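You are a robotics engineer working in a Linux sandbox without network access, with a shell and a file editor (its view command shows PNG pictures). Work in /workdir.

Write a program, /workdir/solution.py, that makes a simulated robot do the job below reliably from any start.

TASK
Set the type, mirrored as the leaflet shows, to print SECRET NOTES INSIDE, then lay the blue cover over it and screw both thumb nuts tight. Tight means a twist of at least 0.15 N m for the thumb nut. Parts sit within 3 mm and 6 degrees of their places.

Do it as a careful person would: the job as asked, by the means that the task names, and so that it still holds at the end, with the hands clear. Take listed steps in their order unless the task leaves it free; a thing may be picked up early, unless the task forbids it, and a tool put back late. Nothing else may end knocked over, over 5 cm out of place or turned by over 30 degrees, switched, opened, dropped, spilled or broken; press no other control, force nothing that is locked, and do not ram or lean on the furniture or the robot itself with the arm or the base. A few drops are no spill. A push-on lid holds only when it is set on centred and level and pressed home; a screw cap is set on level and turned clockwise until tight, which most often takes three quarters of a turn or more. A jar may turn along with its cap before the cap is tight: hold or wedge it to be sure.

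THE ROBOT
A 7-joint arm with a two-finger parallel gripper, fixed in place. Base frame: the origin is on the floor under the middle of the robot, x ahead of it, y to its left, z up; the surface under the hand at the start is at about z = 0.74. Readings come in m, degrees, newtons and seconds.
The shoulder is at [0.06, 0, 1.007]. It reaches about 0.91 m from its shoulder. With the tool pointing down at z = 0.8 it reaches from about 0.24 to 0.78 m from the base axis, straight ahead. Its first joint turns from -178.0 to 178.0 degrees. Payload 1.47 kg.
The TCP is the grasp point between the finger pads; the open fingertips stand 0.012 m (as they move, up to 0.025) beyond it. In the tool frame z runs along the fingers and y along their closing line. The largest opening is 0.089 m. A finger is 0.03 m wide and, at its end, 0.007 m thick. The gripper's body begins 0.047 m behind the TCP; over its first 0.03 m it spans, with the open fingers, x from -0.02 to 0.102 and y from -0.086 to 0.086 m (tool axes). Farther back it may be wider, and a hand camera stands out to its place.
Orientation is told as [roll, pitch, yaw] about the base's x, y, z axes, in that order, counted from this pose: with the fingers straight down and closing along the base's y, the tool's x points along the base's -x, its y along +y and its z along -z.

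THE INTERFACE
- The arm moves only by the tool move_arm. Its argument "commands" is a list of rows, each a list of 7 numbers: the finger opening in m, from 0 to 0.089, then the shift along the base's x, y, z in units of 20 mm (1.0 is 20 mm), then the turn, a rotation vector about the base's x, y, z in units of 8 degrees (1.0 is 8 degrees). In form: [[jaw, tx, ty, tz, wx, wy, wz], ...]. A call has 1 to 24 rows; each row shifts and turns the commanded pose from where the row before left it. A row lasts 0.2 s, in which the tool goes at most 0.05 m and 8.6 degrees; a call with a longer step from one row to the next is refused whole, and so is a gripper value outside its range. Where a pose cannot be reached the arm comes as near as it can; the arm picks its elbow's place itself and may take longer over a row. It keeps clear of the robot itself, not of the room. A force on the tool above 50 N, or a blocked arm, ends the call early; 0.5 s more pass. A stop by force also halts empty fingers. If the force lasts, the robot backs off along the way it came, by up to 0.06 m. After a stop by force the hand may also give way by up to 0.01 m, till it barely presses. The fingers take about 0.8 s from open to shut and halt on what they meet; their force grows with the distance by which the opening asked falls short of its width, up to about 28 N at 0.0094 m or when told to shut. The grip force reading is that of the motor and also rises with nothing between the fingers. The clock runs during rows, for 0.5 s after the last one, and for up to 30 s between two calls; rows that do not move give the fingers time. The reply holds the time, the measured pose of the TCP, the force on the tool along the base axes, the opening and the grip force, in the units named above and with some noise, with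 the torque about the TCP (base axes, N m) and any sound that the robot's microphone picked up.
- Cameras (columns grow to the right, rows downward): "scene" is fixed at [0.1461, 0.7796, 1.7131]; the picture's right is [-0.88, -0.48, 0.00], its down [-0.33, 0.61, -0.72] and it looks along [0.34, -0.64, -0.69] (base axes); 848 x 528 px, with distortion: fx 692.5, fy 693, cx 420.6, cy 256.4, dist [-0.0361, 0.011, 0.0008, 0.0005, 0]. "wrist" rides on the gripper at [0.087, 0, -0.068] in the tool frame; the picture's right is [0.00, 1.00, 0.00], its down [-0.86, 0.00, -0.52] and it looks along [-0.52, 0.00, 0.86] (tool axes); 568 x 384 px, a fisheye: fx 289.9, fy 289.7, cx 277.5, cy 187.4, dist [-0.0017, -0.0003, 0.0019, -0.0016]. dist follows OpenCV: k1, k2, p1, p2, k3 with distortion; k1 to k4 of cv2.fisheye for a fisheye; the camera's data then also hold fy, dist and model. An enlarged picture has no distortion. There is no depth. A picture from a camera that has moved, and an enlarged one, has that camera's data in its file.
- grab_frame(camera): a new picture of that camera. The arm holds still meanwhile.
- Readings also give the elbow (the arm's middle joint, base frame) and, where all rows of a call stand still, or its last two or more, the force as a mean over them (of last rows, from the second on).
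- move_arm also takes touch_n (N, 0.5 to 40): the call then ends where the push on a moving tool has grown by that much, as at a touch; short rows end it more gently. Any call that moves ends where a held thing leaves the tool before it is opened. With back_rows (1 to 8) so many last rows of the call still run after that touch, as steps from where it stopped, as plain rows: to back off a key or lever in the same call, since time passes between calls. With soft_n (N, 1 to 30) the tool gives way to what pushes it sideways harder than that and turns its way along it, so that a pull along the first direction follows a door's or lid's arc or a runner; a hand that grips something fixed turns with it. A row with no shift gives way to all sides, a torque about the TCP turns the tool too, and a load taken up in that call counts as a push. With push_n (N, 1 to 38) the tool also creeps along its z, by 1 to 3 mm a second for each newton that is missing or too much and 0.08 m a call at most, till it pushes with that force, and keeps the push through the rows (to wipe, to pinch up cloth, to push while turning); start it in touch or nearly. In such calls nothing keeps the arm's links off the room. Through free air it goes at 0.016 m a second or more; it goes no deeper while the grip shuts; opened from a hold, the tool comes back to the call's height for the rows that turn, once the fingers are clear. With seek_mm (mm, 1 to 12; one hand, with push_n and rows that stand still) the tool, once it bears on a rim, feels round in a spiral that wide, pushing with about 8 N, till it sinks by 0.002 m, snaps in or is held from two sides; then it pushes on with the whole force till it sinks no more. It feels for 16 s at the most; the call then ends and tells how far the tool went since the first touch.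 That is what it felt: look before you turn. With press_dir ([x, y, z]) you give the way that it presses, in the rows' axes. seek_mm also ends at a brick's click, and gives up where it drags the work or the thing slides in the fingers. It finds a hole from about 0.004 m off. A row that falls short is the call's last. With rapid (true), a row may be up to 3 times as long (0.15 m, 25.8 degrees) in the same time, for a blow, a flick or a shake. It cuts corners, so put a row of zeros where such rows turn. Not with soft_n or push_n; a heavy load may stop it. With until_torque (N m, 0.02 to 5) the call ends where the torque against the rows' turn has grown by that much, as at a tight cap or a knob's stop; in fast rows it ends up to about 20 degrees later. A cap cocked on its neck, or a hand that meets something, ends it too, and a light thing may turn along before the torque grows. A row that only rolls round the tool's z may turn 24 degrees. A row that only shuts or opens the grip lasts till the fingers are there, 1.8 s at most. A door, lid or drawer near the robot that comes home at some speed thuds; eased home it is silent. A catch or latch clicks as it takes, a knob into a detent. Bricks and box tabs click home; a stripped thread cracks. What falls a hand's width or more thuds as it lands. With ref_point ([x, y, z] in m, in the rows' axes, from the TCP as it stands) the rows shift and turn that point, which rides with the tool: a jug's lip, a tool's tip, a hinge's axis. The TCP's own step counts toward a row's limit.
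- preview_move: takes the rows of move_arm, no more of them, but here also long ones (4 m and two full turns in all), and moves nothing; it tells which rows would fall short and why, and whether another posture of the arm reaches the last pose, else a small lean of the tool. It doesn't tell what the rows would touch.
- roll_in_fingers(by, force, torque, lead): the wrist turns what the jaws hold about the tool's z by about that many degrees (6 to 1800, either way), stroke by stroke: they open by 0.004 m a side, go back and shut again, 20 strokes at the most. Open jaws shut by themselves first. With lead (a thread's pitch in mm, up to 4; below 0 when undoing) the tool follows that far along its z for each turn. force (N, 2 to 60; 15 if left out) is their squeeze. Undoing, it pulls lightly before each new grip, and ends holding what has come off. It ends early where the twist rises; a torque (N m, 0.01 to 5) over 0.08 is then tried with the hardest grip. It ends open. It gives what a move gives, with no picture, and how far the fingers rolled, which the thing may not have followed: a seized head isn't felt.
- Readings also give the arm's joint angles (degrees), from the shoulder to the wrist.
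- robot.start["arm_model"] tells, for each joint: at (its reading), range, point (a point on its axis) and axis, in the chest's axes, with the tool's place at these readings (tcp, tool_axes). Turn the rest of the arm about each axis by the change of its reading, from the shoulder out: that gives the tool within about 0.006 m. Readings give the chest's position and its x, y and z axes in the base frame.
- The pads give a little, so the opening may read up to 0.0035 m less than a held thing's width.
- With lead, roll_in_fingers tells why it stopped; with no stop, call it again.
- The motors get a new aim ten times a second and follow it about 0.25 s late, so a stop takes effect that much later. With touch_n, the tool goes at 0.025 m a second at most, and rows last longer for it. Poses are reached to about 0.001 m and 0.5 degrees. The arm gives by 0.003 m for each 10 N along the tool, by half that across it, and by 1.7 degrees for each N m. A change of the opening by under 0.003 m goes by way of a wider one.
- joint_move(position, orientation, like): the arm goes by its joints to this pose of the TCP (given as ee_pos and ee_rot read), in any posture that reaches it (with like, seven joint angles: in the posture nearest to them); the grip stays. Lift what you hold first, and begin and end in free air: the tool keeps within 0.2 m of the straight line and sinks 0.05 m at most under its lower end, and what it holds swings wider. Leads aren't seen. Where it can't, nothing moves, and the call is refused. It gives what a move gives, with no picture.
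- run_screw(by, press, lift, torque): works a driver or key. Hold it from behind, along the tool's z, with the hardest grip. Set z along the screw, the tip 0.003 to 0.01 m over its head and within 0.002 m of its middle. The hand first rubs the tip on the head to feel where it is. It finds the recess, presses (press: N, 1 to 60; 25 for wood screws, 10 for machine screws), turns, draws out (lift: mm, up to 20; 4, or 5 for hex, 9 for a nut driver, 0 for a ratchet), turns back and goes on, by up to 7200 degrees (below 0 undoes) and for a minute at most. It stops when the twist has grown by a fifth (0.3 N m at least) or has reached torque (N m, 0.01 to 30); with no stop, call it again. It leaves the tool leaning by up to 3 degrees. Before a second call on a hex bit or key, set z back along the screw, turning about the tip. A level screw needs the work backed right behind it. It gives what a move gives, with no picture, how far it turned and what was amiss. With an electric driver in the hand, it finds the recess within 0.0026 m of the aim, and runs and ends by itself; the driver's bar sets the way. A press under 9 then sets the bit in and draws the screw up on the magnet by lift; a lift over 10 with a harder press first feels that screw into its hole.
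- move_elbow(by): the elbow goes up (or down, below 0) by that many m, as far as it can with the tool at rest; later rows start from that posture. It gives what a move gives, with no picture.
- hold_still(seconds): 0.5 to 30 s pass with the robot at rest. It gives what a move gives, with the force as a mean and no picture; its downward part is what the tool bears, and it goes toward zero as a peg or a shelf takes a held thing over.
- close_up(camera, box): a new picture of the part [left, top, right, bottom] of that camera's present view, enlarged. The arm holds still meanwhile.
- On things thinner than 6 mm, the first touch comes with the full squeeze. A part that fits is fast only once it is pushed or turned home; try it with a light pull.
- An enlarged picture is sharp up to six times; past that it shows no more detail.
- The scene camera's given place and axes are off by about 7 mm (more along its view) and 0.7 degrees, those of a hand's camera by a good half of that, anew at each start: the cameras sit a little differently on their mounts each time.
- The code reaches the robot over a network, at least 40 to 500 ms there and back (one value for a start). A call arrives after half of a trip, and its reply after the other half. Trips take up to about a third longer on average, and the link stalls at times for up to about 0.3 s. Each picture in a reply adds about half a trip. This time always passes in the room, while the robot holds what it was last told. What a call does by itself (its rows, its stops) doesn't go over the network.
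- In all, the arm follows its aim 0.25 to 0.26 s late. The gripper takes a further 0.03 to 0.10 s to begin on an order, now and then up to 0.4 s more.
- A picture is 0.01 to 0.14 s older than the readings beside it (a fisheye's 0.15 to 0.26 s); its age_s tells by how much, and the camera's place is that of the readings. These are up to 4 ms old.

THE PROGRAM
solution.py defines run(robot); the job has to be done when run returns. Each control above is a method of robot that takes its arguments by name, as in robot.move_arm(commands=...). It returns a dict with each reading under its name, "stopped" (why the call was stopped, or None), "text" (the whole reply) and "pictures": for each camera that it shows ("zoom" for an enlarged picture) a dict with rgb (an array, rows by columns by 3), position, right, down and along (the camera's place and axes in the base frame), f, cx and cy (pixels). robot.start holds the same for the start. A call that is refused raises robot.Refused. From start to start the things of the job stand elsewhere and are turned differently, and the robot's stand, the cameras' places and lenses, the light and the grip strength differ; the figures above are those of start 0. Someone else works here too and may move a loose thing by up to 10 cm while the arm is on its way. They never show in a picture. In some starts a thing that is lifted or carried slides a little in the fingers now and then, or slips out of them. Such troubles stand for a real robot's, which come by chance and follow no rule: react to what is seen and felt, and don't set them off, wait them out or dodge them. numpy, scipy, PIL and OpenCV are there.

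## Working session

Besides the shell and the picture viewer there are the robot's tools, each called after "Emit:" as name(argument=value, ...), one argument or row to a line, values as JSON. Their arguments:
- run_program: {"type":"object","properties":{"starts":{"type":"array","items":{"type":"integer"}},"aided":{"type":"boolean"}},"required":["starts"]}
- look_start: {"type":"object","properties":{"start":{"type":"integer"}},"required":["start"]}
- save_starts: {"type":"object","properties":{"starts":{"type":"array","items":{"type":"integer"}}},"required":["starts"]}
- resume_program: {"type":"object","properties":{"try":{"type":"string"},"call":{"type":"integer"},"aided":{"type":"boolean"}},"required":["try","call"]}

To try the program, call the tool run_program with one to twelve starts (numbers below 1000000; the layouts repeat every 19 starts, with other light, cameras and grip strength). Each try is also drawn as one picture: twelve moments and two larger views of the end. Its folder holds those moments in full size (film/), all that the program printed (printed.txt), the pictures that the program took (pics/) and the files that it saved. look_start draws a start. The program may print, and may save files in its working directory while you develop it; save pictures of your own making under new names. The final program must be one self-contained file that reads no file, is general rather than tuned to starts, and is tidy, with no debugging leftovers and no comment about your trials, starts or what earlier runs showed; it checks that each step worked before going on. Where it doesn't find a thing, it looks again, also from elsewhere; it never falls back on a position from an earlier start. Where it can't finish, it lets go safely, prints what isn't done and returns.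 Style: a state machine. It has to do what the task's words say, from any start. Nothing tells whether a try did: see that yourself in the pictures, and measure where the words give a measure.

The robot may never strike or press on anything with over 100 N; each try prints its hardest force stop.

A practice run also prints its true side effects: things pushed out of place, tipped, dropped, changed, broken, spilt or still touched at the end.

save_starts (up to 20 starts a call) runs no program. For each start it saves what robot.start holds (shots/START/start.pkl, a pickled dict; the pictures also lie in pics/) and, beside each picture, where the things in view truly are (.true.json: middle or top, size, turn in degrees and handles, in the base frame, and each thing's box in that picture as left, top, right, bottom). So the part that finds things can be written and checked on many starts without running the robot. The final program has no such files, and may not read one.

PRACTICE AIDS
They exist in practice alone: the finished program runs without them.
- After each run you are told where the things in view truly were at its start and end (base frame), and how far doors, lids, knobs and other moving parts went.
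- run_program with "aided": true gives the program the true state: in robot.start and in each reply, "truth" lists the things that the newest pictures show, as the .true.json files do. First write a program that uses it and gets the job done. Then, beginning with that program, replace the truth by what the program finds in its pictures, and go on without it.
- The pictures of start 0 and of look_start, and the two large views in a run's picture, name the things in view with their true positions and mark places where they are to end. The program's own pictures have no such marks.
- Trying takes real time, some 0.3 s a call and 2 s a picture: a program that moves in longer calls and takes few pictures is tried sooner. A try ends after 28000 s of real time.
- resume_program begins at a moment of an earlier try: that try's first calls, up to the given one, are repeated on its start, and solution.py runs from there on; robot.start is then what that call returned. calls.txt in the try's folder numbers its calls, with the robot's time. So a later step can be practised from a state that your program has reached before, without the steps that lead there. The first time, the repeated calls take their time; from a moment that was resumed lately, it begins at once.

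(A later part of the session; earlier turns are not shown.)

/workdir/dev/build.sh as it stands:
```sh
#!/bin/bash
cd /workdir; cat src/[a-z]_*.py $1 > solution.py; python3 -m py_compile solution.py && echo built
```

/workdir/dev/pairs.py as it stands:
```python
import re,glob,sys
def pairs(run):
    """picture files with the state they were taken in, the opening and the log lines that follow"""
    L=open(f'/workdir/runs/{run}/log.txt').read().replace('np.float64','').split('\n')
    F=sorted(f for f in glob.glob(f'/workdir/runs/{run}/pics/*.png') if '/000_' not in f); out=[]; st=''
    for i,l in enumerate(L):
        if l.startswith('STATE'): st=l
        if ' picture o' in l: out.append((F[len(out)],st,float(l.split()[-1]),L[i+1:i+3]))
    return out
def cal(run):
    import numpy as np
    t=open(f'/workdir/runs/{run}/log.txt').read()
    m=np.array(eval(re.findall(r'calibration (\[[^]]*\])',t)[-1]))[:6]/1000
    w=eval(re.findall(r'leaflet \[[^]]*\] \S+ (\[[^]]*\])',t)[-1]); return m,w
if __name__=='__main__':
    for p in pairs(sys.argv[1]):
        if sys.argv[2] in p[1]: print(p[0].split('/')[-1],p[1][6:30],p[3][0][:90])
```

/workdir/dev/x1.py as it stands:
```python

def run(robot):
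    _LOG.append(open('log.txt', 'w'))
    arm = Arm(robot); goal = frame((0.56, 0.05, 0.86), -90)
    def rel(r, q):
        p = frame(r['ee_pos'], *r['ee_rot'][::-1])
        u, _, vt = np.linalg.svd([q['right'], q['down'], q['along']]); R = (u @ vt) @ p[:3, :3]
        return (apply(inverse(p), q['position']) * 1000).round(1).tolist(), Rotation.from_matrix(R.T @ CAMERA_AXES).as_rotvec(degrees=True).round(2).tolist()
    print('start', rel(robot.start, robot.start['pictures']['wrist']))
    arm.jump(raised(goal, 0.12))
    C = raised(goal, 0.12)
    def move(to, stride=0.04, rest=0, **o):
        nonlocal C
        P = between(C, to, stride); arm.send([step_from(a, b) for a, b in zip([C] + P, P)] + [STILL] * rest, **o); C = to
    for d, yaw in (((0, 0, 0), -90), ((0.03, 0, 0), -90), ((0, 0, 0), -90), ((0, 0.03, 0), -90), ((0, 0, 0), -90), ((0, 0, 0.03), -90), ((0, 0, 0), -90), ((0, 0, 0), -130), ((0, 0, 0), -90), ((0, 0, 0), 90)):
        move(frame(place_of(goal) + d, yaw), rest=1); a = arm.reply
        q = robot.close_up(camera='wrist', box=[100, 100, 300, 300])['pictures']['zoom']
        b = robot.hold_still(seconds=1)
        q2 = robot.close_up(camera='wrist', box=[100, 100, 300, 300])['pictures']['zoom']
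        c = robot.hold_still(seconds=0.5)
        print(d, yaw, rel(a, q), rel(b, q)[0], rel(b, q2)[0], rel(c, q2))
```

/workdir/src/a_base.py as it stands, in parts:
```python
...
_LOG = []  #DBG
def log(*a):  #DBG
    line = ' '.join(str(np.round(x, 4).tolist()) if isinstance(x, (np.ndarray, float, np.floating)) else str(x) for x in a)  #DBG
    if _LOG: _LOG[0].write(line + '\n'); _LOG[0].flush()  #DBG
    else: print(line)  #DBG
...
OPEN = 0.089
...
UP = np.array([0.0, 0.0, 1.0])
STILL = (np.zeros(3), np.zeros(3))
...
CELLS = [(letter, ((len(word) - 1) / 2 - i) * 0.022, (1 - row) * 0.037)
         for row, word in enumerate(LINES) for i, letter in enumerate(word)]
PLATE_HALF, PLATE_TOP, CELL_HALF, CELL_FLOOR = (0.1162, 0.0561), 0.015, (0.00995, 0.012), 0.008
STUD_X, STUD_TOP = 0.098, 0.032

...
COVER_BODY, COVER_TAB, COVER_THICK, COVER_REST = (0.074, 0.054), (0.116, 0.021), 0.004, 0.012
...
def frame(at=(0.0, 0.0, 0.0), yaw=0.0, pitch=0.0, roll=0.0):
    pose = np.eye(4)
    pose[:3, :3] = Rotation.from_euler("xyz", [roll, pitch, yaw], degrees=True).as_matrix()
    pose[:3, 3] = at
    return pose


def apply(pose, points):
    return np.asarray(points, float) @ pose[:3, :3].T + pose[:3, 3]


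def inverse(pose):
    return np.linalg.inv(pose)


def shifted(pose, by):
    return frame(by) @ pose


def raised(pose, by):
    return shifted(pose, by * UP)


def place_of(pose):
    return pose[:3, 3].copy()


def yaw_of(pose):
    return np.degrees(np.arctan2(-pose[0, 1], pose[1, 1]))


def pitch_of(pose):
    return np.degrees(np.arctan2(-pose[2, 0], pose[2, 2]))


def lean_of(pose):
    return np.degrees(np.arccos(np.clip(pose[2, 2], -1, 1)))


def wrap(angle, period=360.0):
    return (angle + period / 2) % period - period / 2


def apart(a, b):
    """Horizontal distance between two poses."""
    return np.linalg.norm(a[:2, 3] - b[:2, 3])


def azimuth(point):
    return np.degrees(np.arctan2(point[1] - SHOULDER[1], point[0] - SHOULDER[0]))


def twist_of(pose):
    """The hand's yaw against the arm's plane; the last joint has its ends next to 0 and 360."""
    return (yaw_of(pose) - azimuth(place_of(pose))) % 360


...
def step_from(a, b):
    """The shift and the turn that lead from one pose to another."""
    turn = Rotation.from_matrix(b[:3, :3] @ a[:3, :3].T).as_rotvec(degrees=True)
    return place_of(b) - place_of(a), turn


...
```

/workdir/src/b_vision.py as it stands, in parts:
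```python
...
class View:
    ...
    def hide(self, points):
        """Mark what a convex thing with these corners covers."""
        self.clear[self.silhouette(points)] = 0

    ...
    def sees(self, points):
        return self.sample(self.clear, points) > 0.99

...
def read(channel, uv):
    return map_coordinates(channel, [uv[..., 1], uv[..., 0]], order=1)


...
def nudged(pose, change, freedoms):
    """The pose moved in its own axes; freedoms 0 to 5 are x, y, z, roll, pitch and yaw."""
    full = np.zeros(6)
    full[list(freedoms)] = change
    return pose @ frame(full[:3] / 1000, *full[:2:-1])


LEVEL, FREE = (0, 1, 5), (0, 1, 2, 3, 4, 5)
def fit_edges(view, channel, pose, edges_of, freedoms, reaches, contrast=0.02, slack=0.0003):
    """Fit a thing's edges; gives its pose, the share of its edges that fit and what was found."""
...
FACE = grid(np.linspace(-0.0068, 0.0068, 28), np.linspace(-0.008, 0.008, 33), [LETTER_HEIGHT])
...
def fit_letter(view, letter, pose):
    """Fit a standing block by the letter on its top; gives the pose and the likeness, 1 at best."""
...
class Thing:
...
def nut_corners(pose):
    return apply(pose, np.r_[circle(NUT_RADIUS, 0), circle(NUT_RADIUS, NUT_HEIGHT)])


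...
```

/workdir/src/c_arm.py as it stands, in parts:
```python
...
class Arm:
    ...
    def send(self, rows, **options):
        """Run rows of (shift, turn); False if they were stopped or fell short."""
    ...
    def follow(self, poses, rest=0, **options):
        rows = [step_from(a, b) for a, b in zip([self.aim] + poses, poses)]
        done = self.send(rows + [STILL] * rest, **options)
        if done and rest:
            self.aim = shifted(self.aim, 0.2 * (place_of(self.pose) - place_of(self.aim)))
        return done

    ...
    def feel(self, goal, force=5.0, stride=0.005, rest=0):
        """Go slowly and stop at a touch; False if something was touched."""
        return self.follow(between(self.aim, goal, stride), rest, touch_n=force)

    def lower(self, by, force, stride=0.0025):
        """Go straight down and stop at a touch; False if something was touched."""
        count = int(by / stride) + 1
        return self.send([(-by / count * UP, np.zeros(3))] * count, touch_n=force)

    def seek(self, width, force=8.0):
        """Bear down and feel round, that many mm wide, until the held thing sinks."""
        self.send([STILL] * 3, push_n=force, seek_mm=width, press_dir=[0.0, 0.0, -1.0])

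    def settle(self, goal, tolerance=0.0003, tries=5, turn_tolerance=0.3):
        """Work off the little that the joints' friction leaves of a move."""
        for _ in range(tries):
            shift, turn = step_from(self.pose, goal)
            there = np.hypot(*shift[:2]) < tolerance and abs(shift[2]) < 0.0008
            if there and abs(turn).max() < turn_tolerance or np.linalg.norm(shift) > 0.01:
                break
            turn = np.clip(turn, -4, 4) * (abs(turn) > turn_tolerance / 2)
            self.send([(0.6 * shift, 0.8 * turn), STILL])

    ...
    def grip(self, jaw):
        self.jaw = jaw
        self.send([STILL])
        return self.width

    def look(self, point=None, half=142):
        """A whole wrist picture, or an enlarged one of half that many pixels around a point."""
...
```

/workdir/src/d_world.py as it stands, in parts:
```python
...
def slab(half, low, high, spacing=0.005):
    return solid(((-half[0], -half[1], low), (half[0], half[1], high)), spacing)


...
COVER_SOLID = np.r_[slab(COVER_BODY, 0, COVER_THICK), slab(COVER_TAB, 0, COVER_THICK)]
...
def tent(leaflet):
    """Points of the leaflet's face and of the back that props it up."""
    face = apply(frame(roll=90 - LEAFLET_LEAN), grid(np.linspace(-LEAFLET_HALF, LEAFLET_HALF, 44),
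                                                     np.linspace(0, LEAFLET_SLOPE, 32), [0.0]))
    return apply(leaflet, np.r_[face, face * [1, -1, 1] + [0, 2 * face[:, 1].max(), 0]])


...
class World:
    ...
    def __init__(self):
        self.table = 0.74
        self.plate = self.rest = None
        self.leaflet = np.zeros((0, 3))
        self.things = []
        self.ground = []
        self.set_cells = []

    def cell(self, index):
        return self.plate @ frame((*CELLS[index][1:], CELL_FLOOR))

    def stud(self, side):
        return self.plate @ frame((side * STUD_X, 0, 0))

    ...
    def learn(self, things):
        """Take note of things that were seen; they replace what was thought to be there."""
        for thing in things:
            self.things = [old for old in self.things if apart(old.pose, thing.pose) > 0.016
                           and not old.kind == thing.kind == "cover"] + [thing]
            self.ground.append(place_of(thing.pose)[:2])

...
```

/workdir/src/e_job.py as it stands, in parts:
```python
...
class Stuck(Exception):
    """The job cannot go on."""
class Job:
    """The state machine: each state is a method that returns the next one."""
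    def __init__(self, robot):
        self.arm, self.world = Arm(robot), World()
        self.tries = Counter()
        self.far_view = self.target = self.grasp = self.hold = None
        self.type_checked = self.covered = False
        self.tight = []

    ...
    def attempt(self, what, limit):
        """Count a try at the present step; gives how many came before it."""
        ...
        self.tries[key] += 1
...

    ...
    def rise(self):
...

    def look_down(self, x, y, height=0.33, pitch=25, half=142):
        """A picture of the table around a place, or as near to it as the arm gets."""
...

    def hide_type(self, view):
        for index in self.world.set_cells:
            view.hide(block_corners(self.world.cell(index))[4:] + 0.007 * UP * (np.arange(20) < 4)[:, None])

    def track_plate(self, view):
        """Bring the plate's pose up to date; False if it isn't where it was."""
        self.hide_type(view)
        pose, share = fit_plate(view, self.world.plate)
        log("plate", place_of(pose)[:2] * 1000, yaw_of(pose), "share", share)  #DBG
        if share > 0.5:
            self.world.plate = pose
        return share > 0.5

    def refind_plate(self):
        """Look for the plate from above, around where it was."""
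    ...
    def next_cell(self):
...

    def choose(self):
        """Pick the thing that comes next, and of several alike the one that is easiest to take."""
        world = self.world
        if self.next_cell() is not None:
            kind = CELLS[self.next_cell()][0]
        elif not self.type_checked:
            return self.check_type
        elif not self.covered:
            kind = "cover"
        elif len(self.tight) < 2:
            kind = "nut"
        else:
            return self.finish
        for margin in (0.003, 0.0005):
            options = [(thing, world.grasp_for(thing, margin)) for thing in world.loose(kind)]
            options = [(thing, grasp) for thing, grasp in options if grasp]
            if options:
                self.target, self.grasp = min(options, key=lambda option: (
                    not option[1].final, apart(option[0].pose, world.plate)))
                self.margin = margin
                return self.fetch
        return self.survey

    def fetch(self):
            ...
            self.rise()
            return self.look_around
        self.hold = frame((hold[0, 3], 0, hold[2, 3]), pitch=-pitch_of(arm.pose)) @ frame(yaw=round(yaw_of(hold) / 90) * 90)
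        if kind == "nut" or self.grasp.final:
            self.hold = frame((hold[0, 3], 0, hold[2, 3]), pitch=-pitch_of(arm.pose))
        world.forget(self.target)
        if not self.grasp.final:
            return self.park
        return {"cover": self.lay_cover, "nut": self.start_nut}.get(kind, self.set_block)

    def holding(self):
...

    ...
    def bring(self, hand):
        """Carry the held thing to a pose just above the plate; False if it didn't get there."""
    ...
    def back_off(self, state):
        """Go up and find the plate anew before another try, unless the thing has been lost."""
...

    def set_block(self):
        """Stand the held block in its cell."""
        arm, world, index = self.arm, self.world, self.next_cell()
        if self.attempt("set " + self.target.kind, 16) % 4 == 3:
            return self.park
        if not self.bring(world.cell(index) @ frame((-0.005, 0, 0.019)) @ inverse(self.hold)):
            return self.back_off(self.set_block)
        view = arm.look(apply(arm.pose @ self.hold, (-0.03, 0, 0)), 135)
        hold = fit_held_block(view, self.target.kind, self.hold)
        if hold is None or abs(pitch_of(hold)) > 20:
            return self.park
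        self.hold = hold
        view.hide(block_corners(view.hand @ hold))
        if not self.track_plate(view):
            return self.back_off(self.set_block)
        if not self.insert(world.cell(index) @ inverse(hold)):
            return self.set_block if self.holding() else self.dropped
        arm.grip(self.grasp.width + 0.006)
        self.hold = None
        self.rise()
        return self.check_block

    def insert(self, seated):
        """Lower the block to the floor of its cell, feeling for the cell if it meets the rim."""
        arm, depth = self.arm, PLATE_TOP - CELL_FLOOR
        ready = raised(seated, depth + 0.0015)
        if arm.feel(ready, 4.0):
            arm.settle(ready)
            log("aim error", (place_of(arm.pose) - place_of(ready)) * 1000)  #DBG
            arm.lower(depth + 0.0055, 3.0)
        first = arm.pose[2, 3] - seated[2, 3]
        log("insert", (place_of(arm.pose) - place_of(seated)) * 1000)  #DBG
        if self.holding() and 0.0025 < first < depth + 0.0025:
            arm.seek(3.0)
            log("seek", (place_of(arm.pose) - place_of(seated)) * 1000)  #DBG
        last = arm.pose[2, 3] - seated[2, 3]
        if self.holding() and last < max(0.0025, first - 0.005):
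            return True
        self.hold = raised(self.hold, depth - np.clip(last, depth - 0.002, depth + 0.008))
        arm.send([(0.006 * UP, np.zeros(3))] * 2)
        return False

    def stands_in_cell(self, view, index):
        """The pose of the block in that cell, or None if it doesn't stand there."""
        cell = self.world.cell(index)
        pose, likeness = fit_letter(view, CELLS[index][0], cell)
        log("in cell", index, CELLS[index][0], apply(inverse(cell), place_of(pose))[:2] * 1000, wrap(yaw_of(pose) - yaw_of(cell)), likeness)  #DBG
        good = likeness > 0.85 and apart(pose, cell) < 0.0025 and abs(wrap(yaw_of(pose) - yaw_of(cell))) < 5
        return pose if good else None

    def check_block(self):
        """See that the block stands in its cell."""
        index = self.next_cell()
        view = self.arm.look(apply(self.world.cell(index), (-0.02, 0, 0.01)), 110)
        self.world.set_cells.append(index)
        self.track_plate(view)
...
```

View /workdir/dev/m.png

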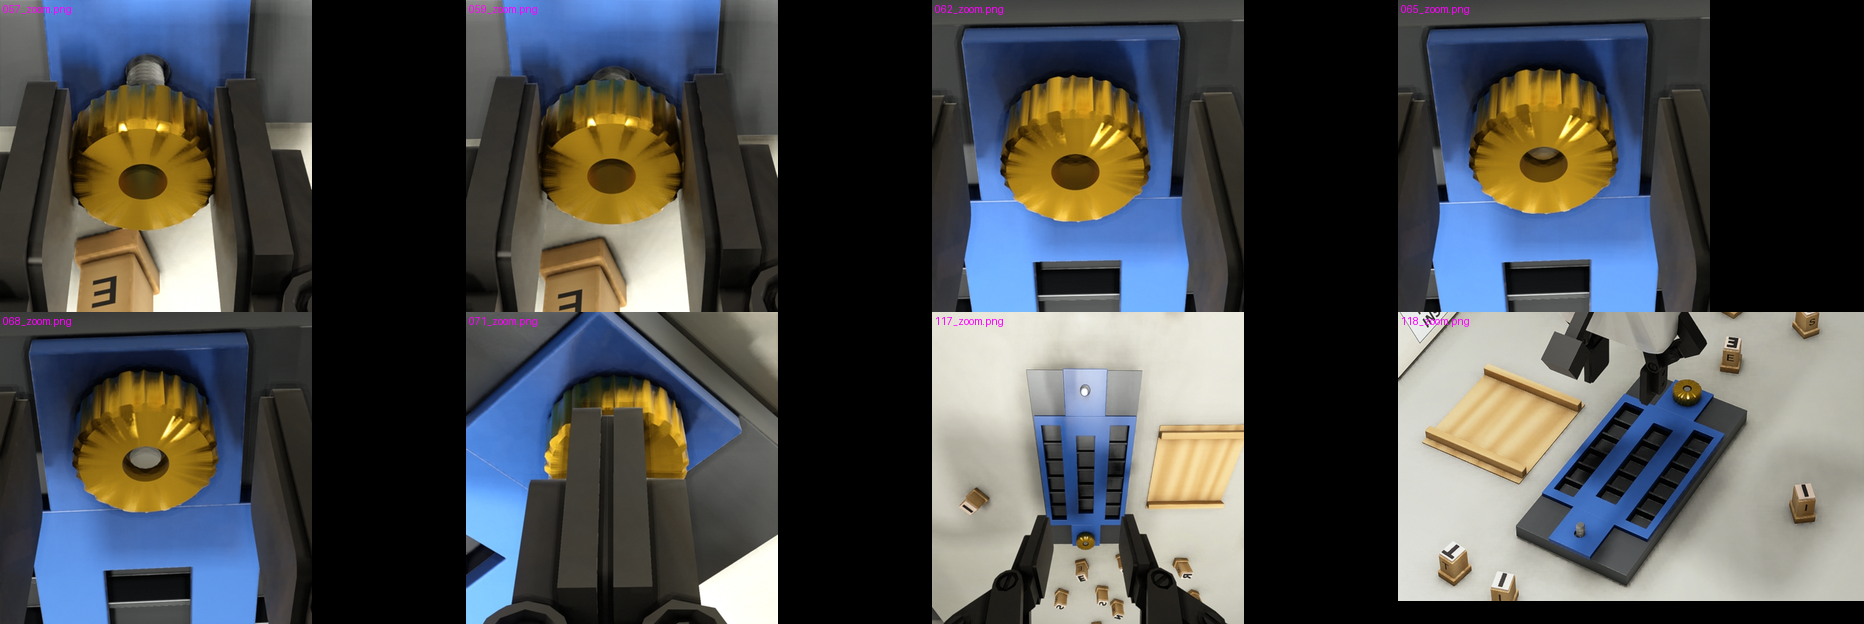

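```bash
cd /workdir && python3 - <<'EOF'
p='src/e_job.py'; s=open(p).read()
a=s.index("        if not self.insert(world.cell(index) @ inverse(hold)):")
s=s[:a]+'''        if not self.insert(world.cell(index) @ inverse(hold)):
            return self.set_block if self.holding() else self.dropped
        self.target = Thing(self.target.kind, level(arm.pose @ hold, world.table + CELL_FLOOR))
        arm.grip(self.grasp.width + 0.006)
        self.hold = None
        self.rise()
        return self.check_block

    def insert(self, seated):
        """Lower the block to the floor of its cell, feeling for the cell if it meets the rim."""
        arm, depth = self.arm, PLATE_TOP - CELL_FLOOR
        ready = raised(seated, depth + 0.002)
        if arm.feel(ready, 4.0):
            arm.settle(ready)
            log("aim error", (place_of(arm.pose) - place_of(ready)) * 1000)  #DBG
            arm.lower(depth + 0.007, 5.0)
        log("insert", (place_of(arm.pose) - place_of(seated)) * 1000)  #DBG
        rim = arm.pose[2, 3] - seated[2, 3]
        if self.holding() and 0.0025 < rim < depth + 0.002:
            arm.lower(0.008, 9.0, 0.001)
            log("press", (place_of(arm.pose) - place_of(seated)) * 1000)  #DBG
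        calm = True
        if self.holding() and max(0.0025, rim - 0.004) < arm.pose[2, 3] - seated[2, 3] < depth + 0.002:
            calm = arm.seek(2.5)
            log("seek", (place_of(arm.pose) - place_of(seated)) * 1000)  #DBG
        if self.holding() and calm and arm.pose[2, 3] - seated[2, 3] < max(0.0025, rim - 0.005):
            return True
        if rim > 0.0025:
            self.hold = raised(self.hold, np.clip(depth + 0.0003 - rim, -0.008, 0.002))
        arm.send([(0.006 * UP, np.zeros(3))] * 2 + [STILL])
        arm.aim = arm.pose
        return False

    def stands(self, view, letter, near):
        """The pose of the block that stands there, or None."""
        pose, likeness = fit_letter(view, letter, near)
        log("in cell", letter, apply(inverse(near), place_of(pose))[:2] * 1000, wrap(yaw_of(pose) - yaw_of(near)), likeness)  #DBG
        return pose if likeness > 0.85 and apart(pose, near) < 0.0025 and abs(wrap(yaw_of(pose) - yaw_of(near))) < 6 else None

    def check_block(self):
        """See that the block stands where it was left, and how far the plate has given way."""
        world, index = self.world, self.next_cell()
        view = self.arm.look(apply(world.cell(index), (-0.02, 0, 0.01)), 110)
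        pose = self.stands(view, self.target.kind, self.target.pose)
        if pose is None:
            raise Stuck("a block does not stand in its cell")
        world.set_cells.append(index)
        if apart(pose, world.cell(index)) > 0.002:
            world.plate = shifted(world.plate, place_of(pose) - place_of(world.cell(index)))
        self.track_plate(view)
        return self.choose

    def check_type(self):
        """Read the whole type once more before it is covered."""
        world = self.world
        self.arm.jaw = OPEN
        self.attempt("read the type", 6)
        x, y, _ = place_of(world.plate)
        view = self.look_down(x, y, 0.24, 25, 165)
        if not self.track_plate(view):
            self.refind_plate()
            return self.check_type
        poses = [self.stands(view, letter, world.cell(index)) for index, (letter, _, _) in enumerate(CELLS)]
        if any(pose is None for pose in poses):
            raise Stuck("the type is not right")
        world.type = [inverse(world.plate) @ pose for pose in poses]
        return self.choose

'''
s=s.replace("elif not self.type_checked:","elif not world.type:").replace("self.type_checked = self.covered = False","self.covered = False")
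s=s.replace("        if share > 0.5:\n            self.world.plate = pose\n        return share > 0.5","        if share > 0.45:\n            self.world.plate = pose\n        return share > 0.45")
s=s.replace('''    def hide_type(self, view):
''','''    def hide_type(self, view):
        if self.covered:
            for half in (COVER_BODY, COVER_TAB):
                view.hide(apply(self.world.plate, slab(np.add(half, 0.001), COVER_SEAT, COVER_SEAT + COVER_THICK, 1)))
''')
open(p,'w').write(s)
p='src/d_world.py'; s=open(p).read()
s=s.replace("        self.set_cells = []\n","        self.set_cells = []\n        self.type = []\n")
open(p,'w').write(s)
p='src/c_arm.py'; s=open(p).read()
s=s.replace('''until the held thing sinks."""
        self.send([STILL] * 3, push_n=force, seek_mm=width, press_dir=[0.0, 0.0, -1.0])''','''; False if it felt to no end."""
        return not self.send([STILL] * 3, push_n=force, seek_mm=width, press_dir=[0.0, 0.0, -1.0])''').replace("wide, ;","wide;")
s=s.replace('''    def settle(self''','''    def roll(self, by, stride=24.0, **options):
        """Turn about the tool's own axis, below 0 clockwise; False if that was stopped."""
        count = int(abs(by) / (stride - 0.1)) + 1
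        return self.send([(np.zeros(3), by / count * self.aim[:3, 2])] * count, **options)

    def settle(self''')
open(p,'w').write(s)
p='src/a_base.py'; s=open(p).read()
s=s.replace("def place_of(",'''def level(pose, z):
    """The pose made level, at that height."""
    return frame((*pose[:2, 3], z), yaw_of(pose))


def place_of(''')
s=s.replace("STUD_X, STUD_TOP = 0.098, 0.032","STUD_X, STUD_TOP, THREAD, COVER_SEAT = 0.098, 0.032, 0.00125, 0.0155")
open(p,'w').write(s)
EOF
cat > src/f_rest.py <<'EOF'
    # -- states: the cover

    def fit_held_cover(self):
        """Look at the cover in the fingers; gives the picture, or None if it isn't seen."""
        view = self.arm.look(apply(self.arm.pose @ self.hold, (0.04, 0, 0)), 170)
        fits = [fit_edges(view, view.blue, view.hand @ frame(pitch=droop) @ self.hold, cover_edges,
                          FREE, (0.004, 0.002, 0.001), 0.01) for droop in (0, -4, 4, -8)]
        pose, share, found = max(fits, key=lambda fit: fit[1])
        hold = inverse(view.hand) @ pose
        log("held cover", place_of(hold) * 1000, yaw_of(hold), pitch_of(hold), lean_of(hold), "share", share, found[3], "at", place_of(pose) * 1000, yaw_of(pose), pitch_of(pose))  #DBG
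        if share < 0.5:
            return None
        self.hold = hold
        return view

    def track_type(self, view):
        """Bring the plate's pose up to date by the letters; False if too few are where they were."""
        world, pairs = self.world, []
        for (letter, _, _), stood in zip(CELLS, world.type):
            if view.sees(apply(world.plate @ stood, FACE[::7])).all():
                pose, likeness = fit_letter(view, letter, world.plate @ stood)
                if likeness > 0.85:
                    pairs.append((place_of(stood), place_of(pose)))
        if len(pairs) < 4:
            return False
        stood, seen = np.transpose(pairs, (1, 0, 2))
        fit = least_squares(lambda x: 1000 * (apply(nudged(world.plate, x, LEVEL), stood) - seen)[:, :2].ravel(),
                            np.zeros(3), loss="cauchy", f_scale=0.3)
        log("type", len(pairs), fit.x, fit.fun.round(2))  #DBG
        world.plate = nudged(world.plate, fit.x, LEVEL)
        return True

    def cover_hand(self, height):
        """The hand pose that holds the cover so high over its seat."""
        hands = [self.world.plate @ frame((0, 0, COVER_SEAT + height), yaw) @ inverse(self.hold) for yaw in (0, 180)]
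        return min(hands, key=lambda hand: abs(twist_of(hand) - twist_of(self.arm.pose)))

    def lay_cover(self):
        """Lower the cover over the type and the studs."""
        arm, world = self.arm, self.world
        if self.attempt("lay the cover", 18) % 6 == 5:
            return self.return_cover
        for height in (0.045, 0.027)[arm.pose[2, 3] < self.cover_hand(0.035)[2, 3] and apart(arm.pose, self.cover_hand(0)) < 0.01:]:
            view = self.bring(self.cover_hand(height)) and self.fit_held_cover()
            if not view:
                return self.return_cover
        if not self.track_type(view):
            return self.return_cover
        ready = self.cover_hand(0.0245)
        arm.feel(ready, 3.0)
        arm.settle(ready, 0.0002, 8, 0.12)
        log("aim error", step_from(ready, arm.pose)[0] * 1000, step_from(ready, arm.pose)[1])  #DBG
        arm.lower(0.027, 3.0, 0.002)
        log("cover lowered", step_from(self.cover_hand(0), arm.pose)[0] * 1000, step_from(ready, arm.pose)[1])  #DBG
        if self.holding() and self.fit_held_cover():
            highest = apply(inverse(world.plate) @ arm.pose @ self.hold, COVER_SOLID)[:, 2].max()
            log("highest", highest)  #DBG
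            if highest < COVER_SEAT + COVER_THICK + 0.007:
                arm.grip(self.grasp.opening)
                self.hold = None
                self.rise()
                return self.check_cover
        if not self.holding():
            return self.dropped
        arm.feel(raised(arm.aim, ready[2, 3] + 0.003 - arm.aim[2, 3]), 10.0)
        return self.lay_cover

    def return_cover(self):
        raise Stuck("todo: return the cover")

    def check_cover(self):
        """See that the cover lies flat on the plate."""
        world = self.world
        self.arm.jaw = OPEN
        x, y, _ = place_of(world.plate)
        view = self.look_down(x, y, 0.24, 25, 165)
        pose, share, _ = fit_edges(view, view.blue, raised(world.plate, COVER_SEAT), cover_edges, FREE,
                                   (0.005, 0.003, 0.0015), 0.01)
        self.covered = True
        self.track_plate(view)
        off = inverse(raised(world.plate, COVER_SEAT)) @ pose
        log("cover on", place_of(off) * 1000, yaw_of(off), lean_of(off), share)  #DBG
        if share > 0.5 and np.linalg.norm(place_of(off)) < 0.004 and lean_of(off) < 2.5:
            return self.choose
        self.covered = False
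        raise Stuck("the cover does not lie flat")

    # -- states: the nuts

    def next_stud(self):
        return self.world.stud(1 if 1 not in self.tight else -1)

    def nut_hand(self, height):
        """The hand pose, ready to turn clockwise, in which the TCP is so high over the stud's foot."""
        place = place_of(self.next_stud()) + height * UP
        return frame(place, azimuth(place) + 335)

    def start_nut(self):
        """Set the held nut on its stud and turn it until the thread has taken it."""
        arm, world = self.arm, self.world
        self.attempt("start a nut", 8)
        if not self.bring(self.nut_hand(STUD_TOP + 0.008) @ inverse(self.hold)):
            return self.back_off(self.start_nut)
        view = arm.look(apply(arm.pose @ self.hold, (-0.03, 0, 0)), 150)
        pose, share, found = fit_edges(view, view.tint / 200, view.hand @ self.hold, nut_edges, (0,),
                                       (0.004, 0.002, 0.0015), 0.01, 0.0006)
        log("held nut", (place_of(inverse(view.hand) @ pose) - place_of(self.hold)) * 1000, place_of(self.hold) * 1000, share, found[3])  #DBG
        if share > 0.4:
            self.hold = inverse(view.hand) @ pose
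        view.hide(nut_corners(pose))
        if not self.track_plate(view):
            return self.back_off(self.start_nut)
        seated = self.nut_hand(STUD_TOP) @ inverse(self.hold)
        if arm.feel(raised(seated, 0.003), 3.0):
            arm.settle(raised(seated, 0.003))
            log("aim error", step_from(seated, arm.pose)[0] * 1000)  #DBG
            arm.lower(0.008, 4.0, 0.001)
        log("nut touches", step_from(seated, arm.pose)[0] * 1000)  #DBG
        return self.engage

    def finish(self):
        return None

    def give_up(self, reason):
        print("Stopped:", reason)


def run(robot):
    _LOG.append(open('log.txt', 'w'))  #DBG
    Job(robot).run()
EOF
cat > dev/x3.py <<'EOF'

def engage(self):
    arm=self.arm
    def mean(tag,n=4):
        arm.send([STILL]*n); log(tag,arm.reply.get('mean force'),arm.reply['ft_torque'],arm.pose[2,3],twist_of(arm.pose))
    mean('rest')
    nut=arm.pose@self.hold
    arm.send([STILL]*3,push_n=6.0); mean('pushed')
    for k in range(4):
        rows=[]; a=arm.aim; piv=place_of(a@self.hold)
        poses=[frame(piv,-7.7*(i+1))@frame(-piv)@a for i in range(10)]
        arm.follow(poses,push_n=6.0); mean('turned')
    arm.send([(0.0045*UP,np.zeros(3))]); mean('pull')
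    arm.send([(-0.003*UP,np.zeros(3))]); mean('back')
    arm.look(place_of(self.next_stud())+0.03*UP,70)
    for k in range(13):
        arm.grip(0.036)
        arm.roll(335-twist_of(arm.aim))
        hand=self.nut_hand(0.047)
        arm.feel(hand,4.0,rest=1)
        if k%3==0 or k>8:
            view=arm.look(apply(hand,(-0.03,0,-0.02)),150)
            pose,share,found=max([fit_edges(view,view.tint/200,raised(self.nut_hand(0),z),nut_edges,(1,2),(0.004,0.002,0.0015),0.01,0.0006) for z in (0.03,0.026,0.022,0.019)],key=lambda f:f[1])
            view.hide(nut_corners(pose)); self.track_plate(view)
            log('nut on stud',(place_of(pose)-place_of(self.next_stud()))*1000,share)
            hand=self.nut_hand(0.047)
        arm.settle(hand,0.0004,3)
        arm.grip(0.0)
        arm.send([(-0.003*UP,np.zeros(3))]); mean('pressed',2)
        if k<8:
            ok=arm.roll(25-twist_of(arm.aim),until_torque=0.12); mean('stroke',2)
        else:
            ok=True
            while ok and twist_of(arm.aim)>30:
                ok=arm.roll(max(-96,25-twist_of(arm.aim)),4.0,until_torque=0.12,push_n=15.0); mean('slow',2)
        if not ok: break
    for i in range(25):
        arm.roll(-1.5,push_n=15.0); mean('tight',2)
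        if abs(arm.reply['ft_torque'][2])>0.35 or twist_of(arm.aim)<12: break
    arm.grip(0.036); self.rise()
    self.tight.append(1 if 1 not in self.tight else -1)
    x,y,_=place_of(self.world.plate); v=self.look_down(x,y,0.24,25,165); self.track_plate(v)
    return self.choose
Job.engage=engage
EOF
cat > dev/resume.py <<'EOF'
"""dev/resume.py run state  -> prints a shim that restores the job's knowledge at the first time in that state, and the call number"""
import sys,re
sys.path.insert(0,'/workdir/dev')
from pairs import cal
run,state=sys.argv[1:3]; nth=int(sys.argv[3]) if len(sys.argv)>3 else 0
L=open(f'/workdir/runs/{run}/log.txt').read().replace('np.float64','').split('\n')
i=[k for k,l in enumerate(L) if l.startswith('STATE '+state)][nth]
call=int([l for l in L[:i] if l.startswith('   #')][-1].split()[0][1:])
m,w=cal(run); t='\n'.join(L[:i])
z=eval(re.findall(r'calibration .* (\[[^]]*\]) \S+',t)[-1])[2]
pl=[l for l in L[:i] if l.startswith('plate [') and float(l.split()[5])>0.5][-1]; xy=eval(pl[6:pl.index(']')+1]); yaw=float(pl.split(']')[1].split()[0])
lf=re.findall(r'leaflet fit (\[[^]]*\]) (\S+)',t)[-1]; cv=re.findall(r'\ncover (\[[^]]*\]) (\S+)',t)[0]
nuts=[x for l in L[:i] if l.startswith('seen') for x in eval(l[5:]) if x[0]=='nut']
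n=len([l for l in L[:i] if l.startswith('STATE check_block')])
print(f'''
def run(robot):
    _LOG.append(open('log.txt', 'w'))
    if 'wrist' not in robot.start.get('pictures',{{}}):
        robot.start['pictures']=robot.grab_frame(camera='wrist')['pictures']
    if 'ee_pos' not in robot.start:
        p=robot.start['pictures']; robot.start.update(robot.hold_still(seconds=0.5)); robot.start['pictures']=p
    job=Job(robot); a,w=job.arm,job.world
    a.mount=np.array({m.tolist()}); a.white=np.float32({w}); w.table={z}; a.jaw=a.width
    w.plate=frame(({xy[0]/1000},{xy[1]/1000},{z}),{yaw}); w.leaflet=tent(frame({lf[0]},{lf[1]})); w.rest=frame({cv[0]},{cv[1]})
    w.learn([Thing('cover',w.rest)]+[Thing('nut',frame((x,y,{z}))) for _,x,y,*_ in {nuts}]); w.set_cells=list(range({n}))
    w.ground+=[np.array(p) for p in ((0.38,-0.2),(0.38,0.3),(0.72,-0.2),(0.72,0.3))]
    for _ in range(8): a.bias=a.bias+0.3*(place_of(a.look().hand)-place_of(a.pose))*0; a.send([STILL])
    job.locate=job.{state}
    log('leaflet', np.array({lf[0]}), {lf[1]}, a.white); log('calibration', np.r_[a.mount*1000,0,0,0,0], place_of(w.plate), {yaw})
    job.run()
'''.replace("    for _ in range(8): a.bias=a.bias+0.3*(place_of(a.look().hand)-place_of(a.pose))*0; a.send([STILL])\n","    for _ in range(4): a.look(); a.send([STILL])\n"))
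print('call',call,file=sys.stderr)
EOF
python3 dev/resume.py 015_start3 check_type > dev/shim.py; cat dev/x3.py dev/shim.py > dev/x.py; dev/build.sh dev/x.py; sed -n 415,420p runs/015_start3/calls.txt; grep -B3 'STATE check_type' runs/015_start3/log.txt | cut -c1-80;  grep -B8 'STATE check_type' runs/015_start3/log.txt | grep '   #' | cut -c1-80
```

```text
built
415 730.6 s close_up
416 734.4 s move_arm
417 734.6 s close_up
418 738.8 s move_arm
419 738.9 s close_up
420 743.1 s move_arm
plate [516.1445, 75.7812] -90.0598 share 0.9706 34 34
in cell 16 E [-0.9937, 0.0348] 0.1891 0.9344
STATE choose 1107 ('E', [0.6908, 0.2551, 0.7399], -157)
STATE check_type 1107 ('E', [0.6908, 0.2551, 0.7399], -157)
   #413 t 729.4 [0.4796, 0.1366, 0.786] [-0.1, -1.0, -90.1] e [0.1, 0.0, -0.1] F
   #414 t 730.5 [0.4798, 0.1363, 0.8346] [-0.1, -1.0, -90.0] e [0.3, -0.3, -0.4]
   #415 picture off [-0.0, 0.1, 0.1] opening 0.0252call 415
```

Emit:
resume_program(
  try="015_start3",
  call=414,
)

```text
start 3: the program ran to its end; ended at 860 s after 11 calls; force stops 0; side effects: none; picture: runs/016_start3/film.png
truly, at the start (base frame, m): type block middle [0.53, 0.241, 0.756], turned -5.0 degrees; type block middle [0.71, -0.163, 0.756], turned 35.0 degrees; type block middle [0.485, 0.348, 0.756], turned -139.0 degrees; type block middle [0.441, -0.095, 0.756], turned 77.0 degrees; type block middle [0.532, -0.136, 0.756], turned -67.0 degrees; type block middle [0.621, 0.231, 0.756], turned 129.0 degrees; type block middle [0.397, 0.047, 0.756], turned -88.0 degrees; type block middle [0.539, -0.199, 0.756], turned 49.0 degrees; type block middle [0.682, 0.313, 0.756], turned -89.0 degrees; type block middle [0.716, -0.064, 0.756], turned -36.0 degrees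; type block middle [0.606, -0.209, 0.756], turned -15.0 degrees; type block middle [0.484, 0.259, 0.756], turned -21.0 degrees; type block middle [0.383, 0.092, 0.756], turned 85.0 degrees; type block middle [0.392, 0.185, 0.756], turned 151.0 degrees; type block middle [0.734, 0.271, 0.756], turned 139.0 degrees; type block middle [0.594, 0.419, 0.756], turned -147.0 degrees
truly, at the end (base frame, m): type block middle [0.553, 0.026, 0.764], turned -89.0 degrees; type block middle [0.71, -0.163, 0.756], turned 35.0 degrees; type block middle [0.551, 0.069, 0.765], turned -89.0 degrees; type block middle [0.552, 0.091, 0.764], turned -90.0 degrees; type block middle [0.553, 0.048, 0.764], turned -89.0 degrees; type block middle [0.621, 0.231, 0.756], turned 129.0 degrees; type block middle [0.397, 0.047, 0.756], turned -88.0 degrees; type block middle [0.539, -0.199, 0.756], turned 49.0 degrees; type block middle [0.682, 0.313, 0.756], turned -89.0 degrees; type block middle [0.706, -0.061, 0.756], turned -4.0 degrees; type block middle [0.606, -0.209, 0.756], turned -15.0 degrees; type block middle [0.484, 0.259, 0.756], turned -21.0 degrees; type block middle [0.383, 0.092, 0.756], turned 85.0 degrees; type block middle [0.392, 0.185, 0.756], turned 151.0 degrees; type block middle [0.734, 0.271, 0.756], turned 139.0 degrees; type block middle [0.594, 0.419, 0.756], turned -147.0 degrees
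Stopped: row 1 steps farther than a row can; nothing moved
```

```bash
cd /workdir; python3 - <<'EOF'
p='src/c_arm.py'; s=open(p).read()
s=s.replace('''        rows = [step_from(a, b) for a, b in zip([self.aim] + poses, poses)]
''','''        rows = []
        for shift, turn in map(step_from, [self.aim] + poses, poses):
            count = int(max(np.linalg.norm(shift) / 0.049, np.linalg.norm(turn) / 8.5)) + 1
            rows += [(shift / count, turn / count)] * count
''')
open(p,'w').write(s)
EOF
cat > dev/notype.py <<'EOF'

Job.next_cell=lambda self: None
Job.missing=lambda self: Counter(["nut"] * (2 - len(self.tight)) + ["cover"] * (not self.covered)) - Counter(thing.kind for thing in self.world.things)
def _ct(self):
    self.world.type=[1]; self.refind_plate(); return self.choose
Job.check_type=_ct
Job.track_type=lambda self,view: True
EOF
cat dev/notype.py dev/x3.py > dev/x.py; dev/build.sh dev/x.py
```

```text
built
```

Emit:
run_program(
  starts=[1,2],
)

```text
start 1: the program crashed; ended at 103 s after 52 calls; force stops 0; side effects: wj cover is still touched; picture: runs/017_start1/film.png
truly, at the start (base frame, m): type block middle [0.404, 0.146, 0.756], turned 100.0 degrees; type block middle [0.438, -0.154, 0.756], turned -156.0 degrees; type block middle [0.759, 0.241, 0.756], turned 105.0 degrees; type block middle [0.548, -0.144, 0.756], turned -85.0 degrees; type block middle [0.594, -0.118, 0.756], turned -54.0 degrees; type block middle [0.543, 0.409, 0.756], turned -39.0 degrees; type block middle [0.377, -0.135, 0.756], turned -151.0 degrees; type block middle [0.655, -0.111, 0.756], turned -17.0 degrees; type block middle [0.496, 0.365, 0.756], turned -31.0 degrees; type block middle [0.768, 0.296, 0.756], turned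 -72.0 degrees; type block middle [0.766, -0.167, 0.756], turned 56.0 degrees; type block middle [0.402, -0.072, 0.756], turned -94.0 degrees; type block middle [0.741, -0.089, 0.756], turned 2.0 degrees; type block middle [0.433, 0.251, 0.756], turned -111.0 degrees; type block middle [0.65, 0.432, 0.756], turned -128.0 degrees; type block middle [0.429, 0.194, 0.756], turned 41.0 degrees
truly, at the end (base frame, m): type block middle [0.404, 0.146, 0.756], turned 100.0 degrees; type block middle [0.438, -0.154, 0.756], turned -156.0 degrees; type block middle [0.759, 0.241, 0.756], turned 105.0 degrees; type block middle [0.548, -0.144, 0.756], turned -85.0 degrees; type block middle [0.594, -0.118, 0.756], turned -54.0 degrees; type block middle [0.543, 0.409, 0.756], turned -39.0 degrees; type block middle [0.377, -0.135, 0.756], turned -151.0 degrees; type block middle [0.655, -0.111, 0.756], turned -17.0 degrees; type block middle [0.496, 0.365, 0.756], turned -31.0 degrees; type block middle [0.768, 0.296, 0.756], turned -72.0 degrees; type block middle [0.766, -0.167, 0.756], turned 56.0 degrees; type block middle [0.402, -0.072, 0.756], turned -94.0 degrees; type block middle [0.741, -0.089, 0.756], turned 2.0 degrees; type block middle [0.433, 0.251, 0.756], turned -111.0 degrees; type block middle [0.65, 0.432, 0.756], turned -128.0 degrees; type block middle [0.429, 0.194, 0.756], turned 41.0 degrees
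Traceback (most recent call last):
  File "solution.py", line 1537, in run
    Job(robot).run()
    ~~~~~~~~~~~~~~^^
  File "solution.py", line 1028, in run
    state = state()
  File "solution.py", line 1450, in lay_cover
    for height in (0.045, 0.027)[arm.pose[2, 3] < self.cover_hand(0.035)[2, 3] and apart(arm.pose, self.cover_hand(0)) < 0.01:]:
                  ~~~~~~~~~~~~~~^^^^^^^^^^^^^^^^^^^^^^^^^^^^^^^^^^^^^^^^^^^^^^^^^^^^^^^^^^^^^^^^^^^^^^^^^^^^^^^^^^^^^^^^^^^^^^^
TypeError: slice indices must be integers or None or have an __index__ method

start 2: the program crashed; ended at 106 s after 52 calls; force stops 0; side effects: wj cover is still touched; picture: runs/017_start2/film.png
truly, at the start (base frame, m): type block middle [0.435, -0.256, 0.756], turned -33.0 degrees; type block middle [0.745, 0.042, 0.756], turned 71.0 degrees; type block middle [0.362, 0.422, 0.756], turned -45.0 degrees; type block middle [0.383, 0.039, 0.756], turned 155.0 degrees; type block middle [0.744, -0.01, 0.756], turned -126.0 degrees; type block middle [0.51, 0.283, 0.756], turned -49.0 degrees; type block middle [0.718, -0.11, 0.756], turned -131.0 degrees; type block middle [0.689, -0.21, 0.756], turned 9.0 degrees; type block middle [0.405, 0.181, 0.756], turned 130.0 degrees; type block middle [0.382, 0.278, 0.756], turned 163.0 degrees; type block middle [0.548, -0.091, 0.756], turned 88.0 degrees; type block middle [0.591, 0.236, 0.756], turned -61.0 degrees; type block middle [0.353, 0.088, 0.756], turned 165.0 degrees; type block middle [0.631, 0.439, 0.756], turned -58.0 degrees; type block middle [0.733, 0.25, 0.756], turned -171.0 degrees; type block middle [0.356, 0.215, 0.756], turned -3.0 degrees
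truly, at the end (base frame, m): type block middle [0.435, -0.256, 0.756], turned -33.0 degrees; type block middle [0.745, 0.042, 0.756], turned 71.0 degrees; type block middle [0.362, 0.422, 0.756], turned -45.0 degrees; type block middle [0.383, 0.039, 0.756], turned 155.0 degrees; type block middle [0.744, -0.01, 0.756], turned -126.0 degrees; type block middle [0.51, 0.283, 0.756], turned -49.0 degrees; type block middle [0.718, -0.11, 0.756], turned -131.0 degrees; type block middle [0.689, -0.21, 0.756], turned 9.0 degrees; type block middle [0.405, 0.181, 0.756], turned 130.0 degrees; type block middle [0.382, 0.278, 0.756], turned 163.0 degrees; type block middle [0.548, -0.091, 0.756], turned 88.0 degrees; type block middle [0.591, 0.236, 0.756], turned -61.0 degrees; type block middle [0.353, 0.088, 0.756], turned 165.0 degrees; type block middle [0.631, 0.439, 0.756], turned -58.0 degrees; type block middle [0.733, 0.25, 0.756], turned -171.0 degrees; type block middle [0.356, 0.215, 0.756], turned -3.0 degrees
Traceback (most recent call last):
  File "solution.py", line 1537, in run
    Job(robot).run()
    ~~~~~~~~~~~~~~^^
  File "solution.py", line 1028, in run
    state = state()
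  File "solution.py", line 1450, in lay_cover
    for height in (0.045, 0.027)[arm.pose[2, 3] < self.cover_hand(0.035)[2, 3] and apart(arm.pose, self.cover_hand(0)) < 0.01:]:
                  ~~~~~~~~~~~~~~^^^^^^^^^^^^^^^^^^^^^^^^^^^^^^^^^^^^^^^^^^^^^^^^^^^^^^^^^^^^^^^^^^^^^^^^^^^^^^^^^^^^^^^^^^^^^^^
TypeError: slice indices must be integers or None or have an __index__ method
```

```bash
cd /workdir && python3 - <<'EOF'
p='src/f_rest.py'; s=open(p).read()
a=s.index("    def lay_cover(self):"); b=s.index("        ready = self.cover_hand(0.0245)")
s=s[:a]+'''    def carry_cover(self):
        """Bring the cover over the plate, high enough that it may droop."""
        if self.bring(self.cover_hand(0.045)) and self.fit_held_cover():
            return self.lay_cover
        return self.return_cover

    def lay_cover(self):
        """Lower the cover over the type and the studs."""
        arm, world = self.arm, self.world
        if self.attempt("lay the cover", 18) % 6 == 5:
            return self.return_cover
        view = arm.feel(self.cover_hand(0.027), 3.0, rest=2) and self.holding() and self.fit_held_cover()
        if not view or not self.track_type(view):
            return self.return_cover
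'''+s[b:]
open(p,'w').write(s)
p='src/e_job.py'; s=open(p).read()
s=s.replace('{"cover": self.lay_cover,','{"cover": self.carry_cover,'); open(p,'w').write(s)
EOF
dev/build.sh dev/x.py
```

```text
built
```

Emit:
run_program(
  starts=[1],
)

```text
start 1: the program ran to its end; ended at 108 s after 53 calls; force stops 0; side effects: wj cover is still touched; picture: runs/018_start1/film.png
truly, at the start (base frame, m): type block middle [0.404, 0.146, 0.756], turned 100.0 degrees; type block middle [0.438, -0.154, 0.756], turned -156.0 degrees; type block middle [0.759, 0.241, 0.756], turned 105.0 degrees; type block middle [0.548, -0.144, 0.756], turned -85.0 degrees; type block middle [0.594, -0.118, 0.756], turned -54.0 degrees; type block middle [0.543, 0.409, 0.756], turned -39.0 degrees; type block middle [0.377, -0.135, 0.756], turned -151.0 degrees; type block middle [0.655, -0.111, 0.756], turned -17.0 degrees; type block middle [0.496, 0.365, 0.756], turned -31.0 degrees; type block middle [0.768, 0.296, 0.756], turned -72.0 degrees; type block middle [0.766, -0.167, 0.756], turned 56.0 degrees; type block middle [0.402, -0.072, 0.756], turned -94.0 degrees; type block middle [0.741, -0.089, 0.756], turned 2.0 degrees; type block middle [0.433, 0.251, 0.756], turned -111.0 degrees; type block middle [0.65, 0.432, 0.756], turned -128.0 degrees; type block middle [0.429, 0.194, 0.756], turned 41.0 degrees
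truly, at the end (base frame, m): type block middle [0.404, 0.146, 0.756], turned 100.0 degrees; type block middle [0.438, -0.154, 0.756], turned -156.0 degrees; type block middle [0.759, 0.241, 0.756], turned 105.0 degrees; type block middle [0.548, -0.144, 0.756], turned -85.0 degrees; type block middle [0.594, -0.118, 0.756], turned -54.0 degrees; type block middle [0.543, 0.409, 0.756], turned -39.0 degrees; type block middle [0.377, -0.135, 0.756], turned -151.0 degrees; type block middle [0.655, -0.111, 0.756], turned -17.0 degrees; type block middle [0.496, 0.365, 0.756], turned -31.0 degrees; type block middle [0.768, 0.296, 0.756], turned -72.0 degrees; type block middle [0.766, -0.167, 0.756], turned 56.0 degrees; type block middle [0.402, -0.072, 0.756], turned -94.0 degrees; type block middle [0.741, -0.089, 0.756], turned 2.0 degrees; type block middle [0.433, 0.251, 0.756], turned -111.0 degrees; type block middle [0.65, 0.432, 0.756], turned -128.0 degrees; type block middle [0.429, 0.194, 0.756], turned 41.0 degrees
Stopped: it found no way there; nothing moved
```

```bash
cd /workdir; R=$(ls runs | tail -1); sed -n '/STATE fetch/,$p' runs/$R/log.txt | sed 's/np.float64//g' | grep -v '^   #' | cut -c1-200 | head -150
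```

```text
STATE fetch 115 ('cover', [0.7119, 0.0803, 0.7505], -90)
cover [0.7119, 0.0802, 0.7525] -90.1557 0.2854 score 0.47769999504089355 0.7174
grasp [0.7116, -0.0138, 0.7739] -90.1557 -0.0 True
STATE carry_cover 128 ('cover', [0.7119, 0.0802, 0.7525], -90)
```

```bash
cd /workdir && sed -n '/STATE check_type/,$p' runs/018_start1/log.txt | sed 's/np.float64//g' | cut -c1-260; cat runs/018_start1/calls.txt | tail -4
```

```text
49 101.1 s move_arm
50 102.2 s move_arm
51 103.9 s move_arm
52 107.4 s move_arm
```

```bash
cd /workdir && tail -16 runs/018_start1/log.txt | sed 's/np.float64//g' | cut -c1-260; grep -n 'jump(' src/*.py
```

```text
STATE _ct 110 None
   #44 t 90.1 [0.4659, 0.0807, 0.9634] [-0.2, 40.0, 179.8] e [-1.0, 0.2, 0.8] F [0.2, -0.3, -0.8] Tz 0.0 w 0.0892 q [13, -30, -5, 161, -40, 11, 45]
   #45 picture off [0.0, -0.1, -0.0] opening 0.0892
plate [569.415, 80.3093] -90.2119 share 0.9891
STATE choose 115 None
STATE fetch 115 ('cover', [0.7119, 0.0803, 0.7505], -90)
   #46 t 95.4 [0.7097, -0.0135, 0.8374] [-0.2, -0.2, -90.2] e [-2.1, 0.2, 0.6] F [-0.4, 0.6, 0.4] Tz -0.04 w 0.0563 q [150, -53, -134, 74, -38, 68, -72]
   #47 picture off [-0.1, 0.0, -0.1] opening 0.0563
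cover [0.7119, 0.0802, 0.7525] -90.1557 0.2854 score 0.47769999504089355 0.7174
grasp [0.7116, -0.0138, 0.7739] -90.1557 -0.0 True
   #48 t 100.1 [0.7116, -0.0129, 0.7753] [0.1, 0.1, -90.2] e [-0.0, 0.9, -0.7] F [0.0, -0.2, 0.6] Tz 0.02 w 0.0563 q [151, -58, -137, 76, -40, 62, -71]
   #49 t 101.1 [0.7119, -0.0138, 0.7749] [0.1, 0.1, -90.2] e [0.3, 0.5, -0.3] F [1.2, 0.6, -1.2] Tz -0.05 w 0.0563 q [151, -58, -137, 76, -40, 62, -71]
   #50 t 102.2 [0.7115, -0.0137, 0.7734] [0.1, 0.1, -90.2] e [0.0, 0.6, -1.2] F [0.2, 0.0, -0.8] Tz 0.02 w 0.0563 q [151, -58, -137, 76, -40, 62, -71]
   #51 t 103.9 [0.7111, -0.0128, 0.7736] [0.1, 0.1, -90.2] e [-0.4, 1.5, -1.0] F [-0.2, -0.7, -0.2] Tz -0.02 w 0.0419 q [151, -58, -137, 76, -41, 62, -71]
STATE carry_cover 128 ('cover', [0.7119, 0.0802, 0.7525], -90)
   #52 t 107.4 [0.4575, -0.0137, 1.0096] [-0.3, 0.0, 180.0] e [-2.5, -0.9, -0.6] F [-0.8, -0.3, 0.1] Tz -0.02 w 0.0419 q [126, 22, -135, 125, 17, 72, -17]
src/c_arm.py:82:    def jump(self, goal):
src/e_job.py:44:            arm.jump(hub)
src/e_job.py:109:        arm.jump(camera_over([0.52, side, world.table + 0.44], 180, 55))
src/e_job.py:119:        arm.jump(camera_over([0.50, side, world.table + 0.46], 180, 31))
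src/e_job.py:134:            arm.jump(far)
```

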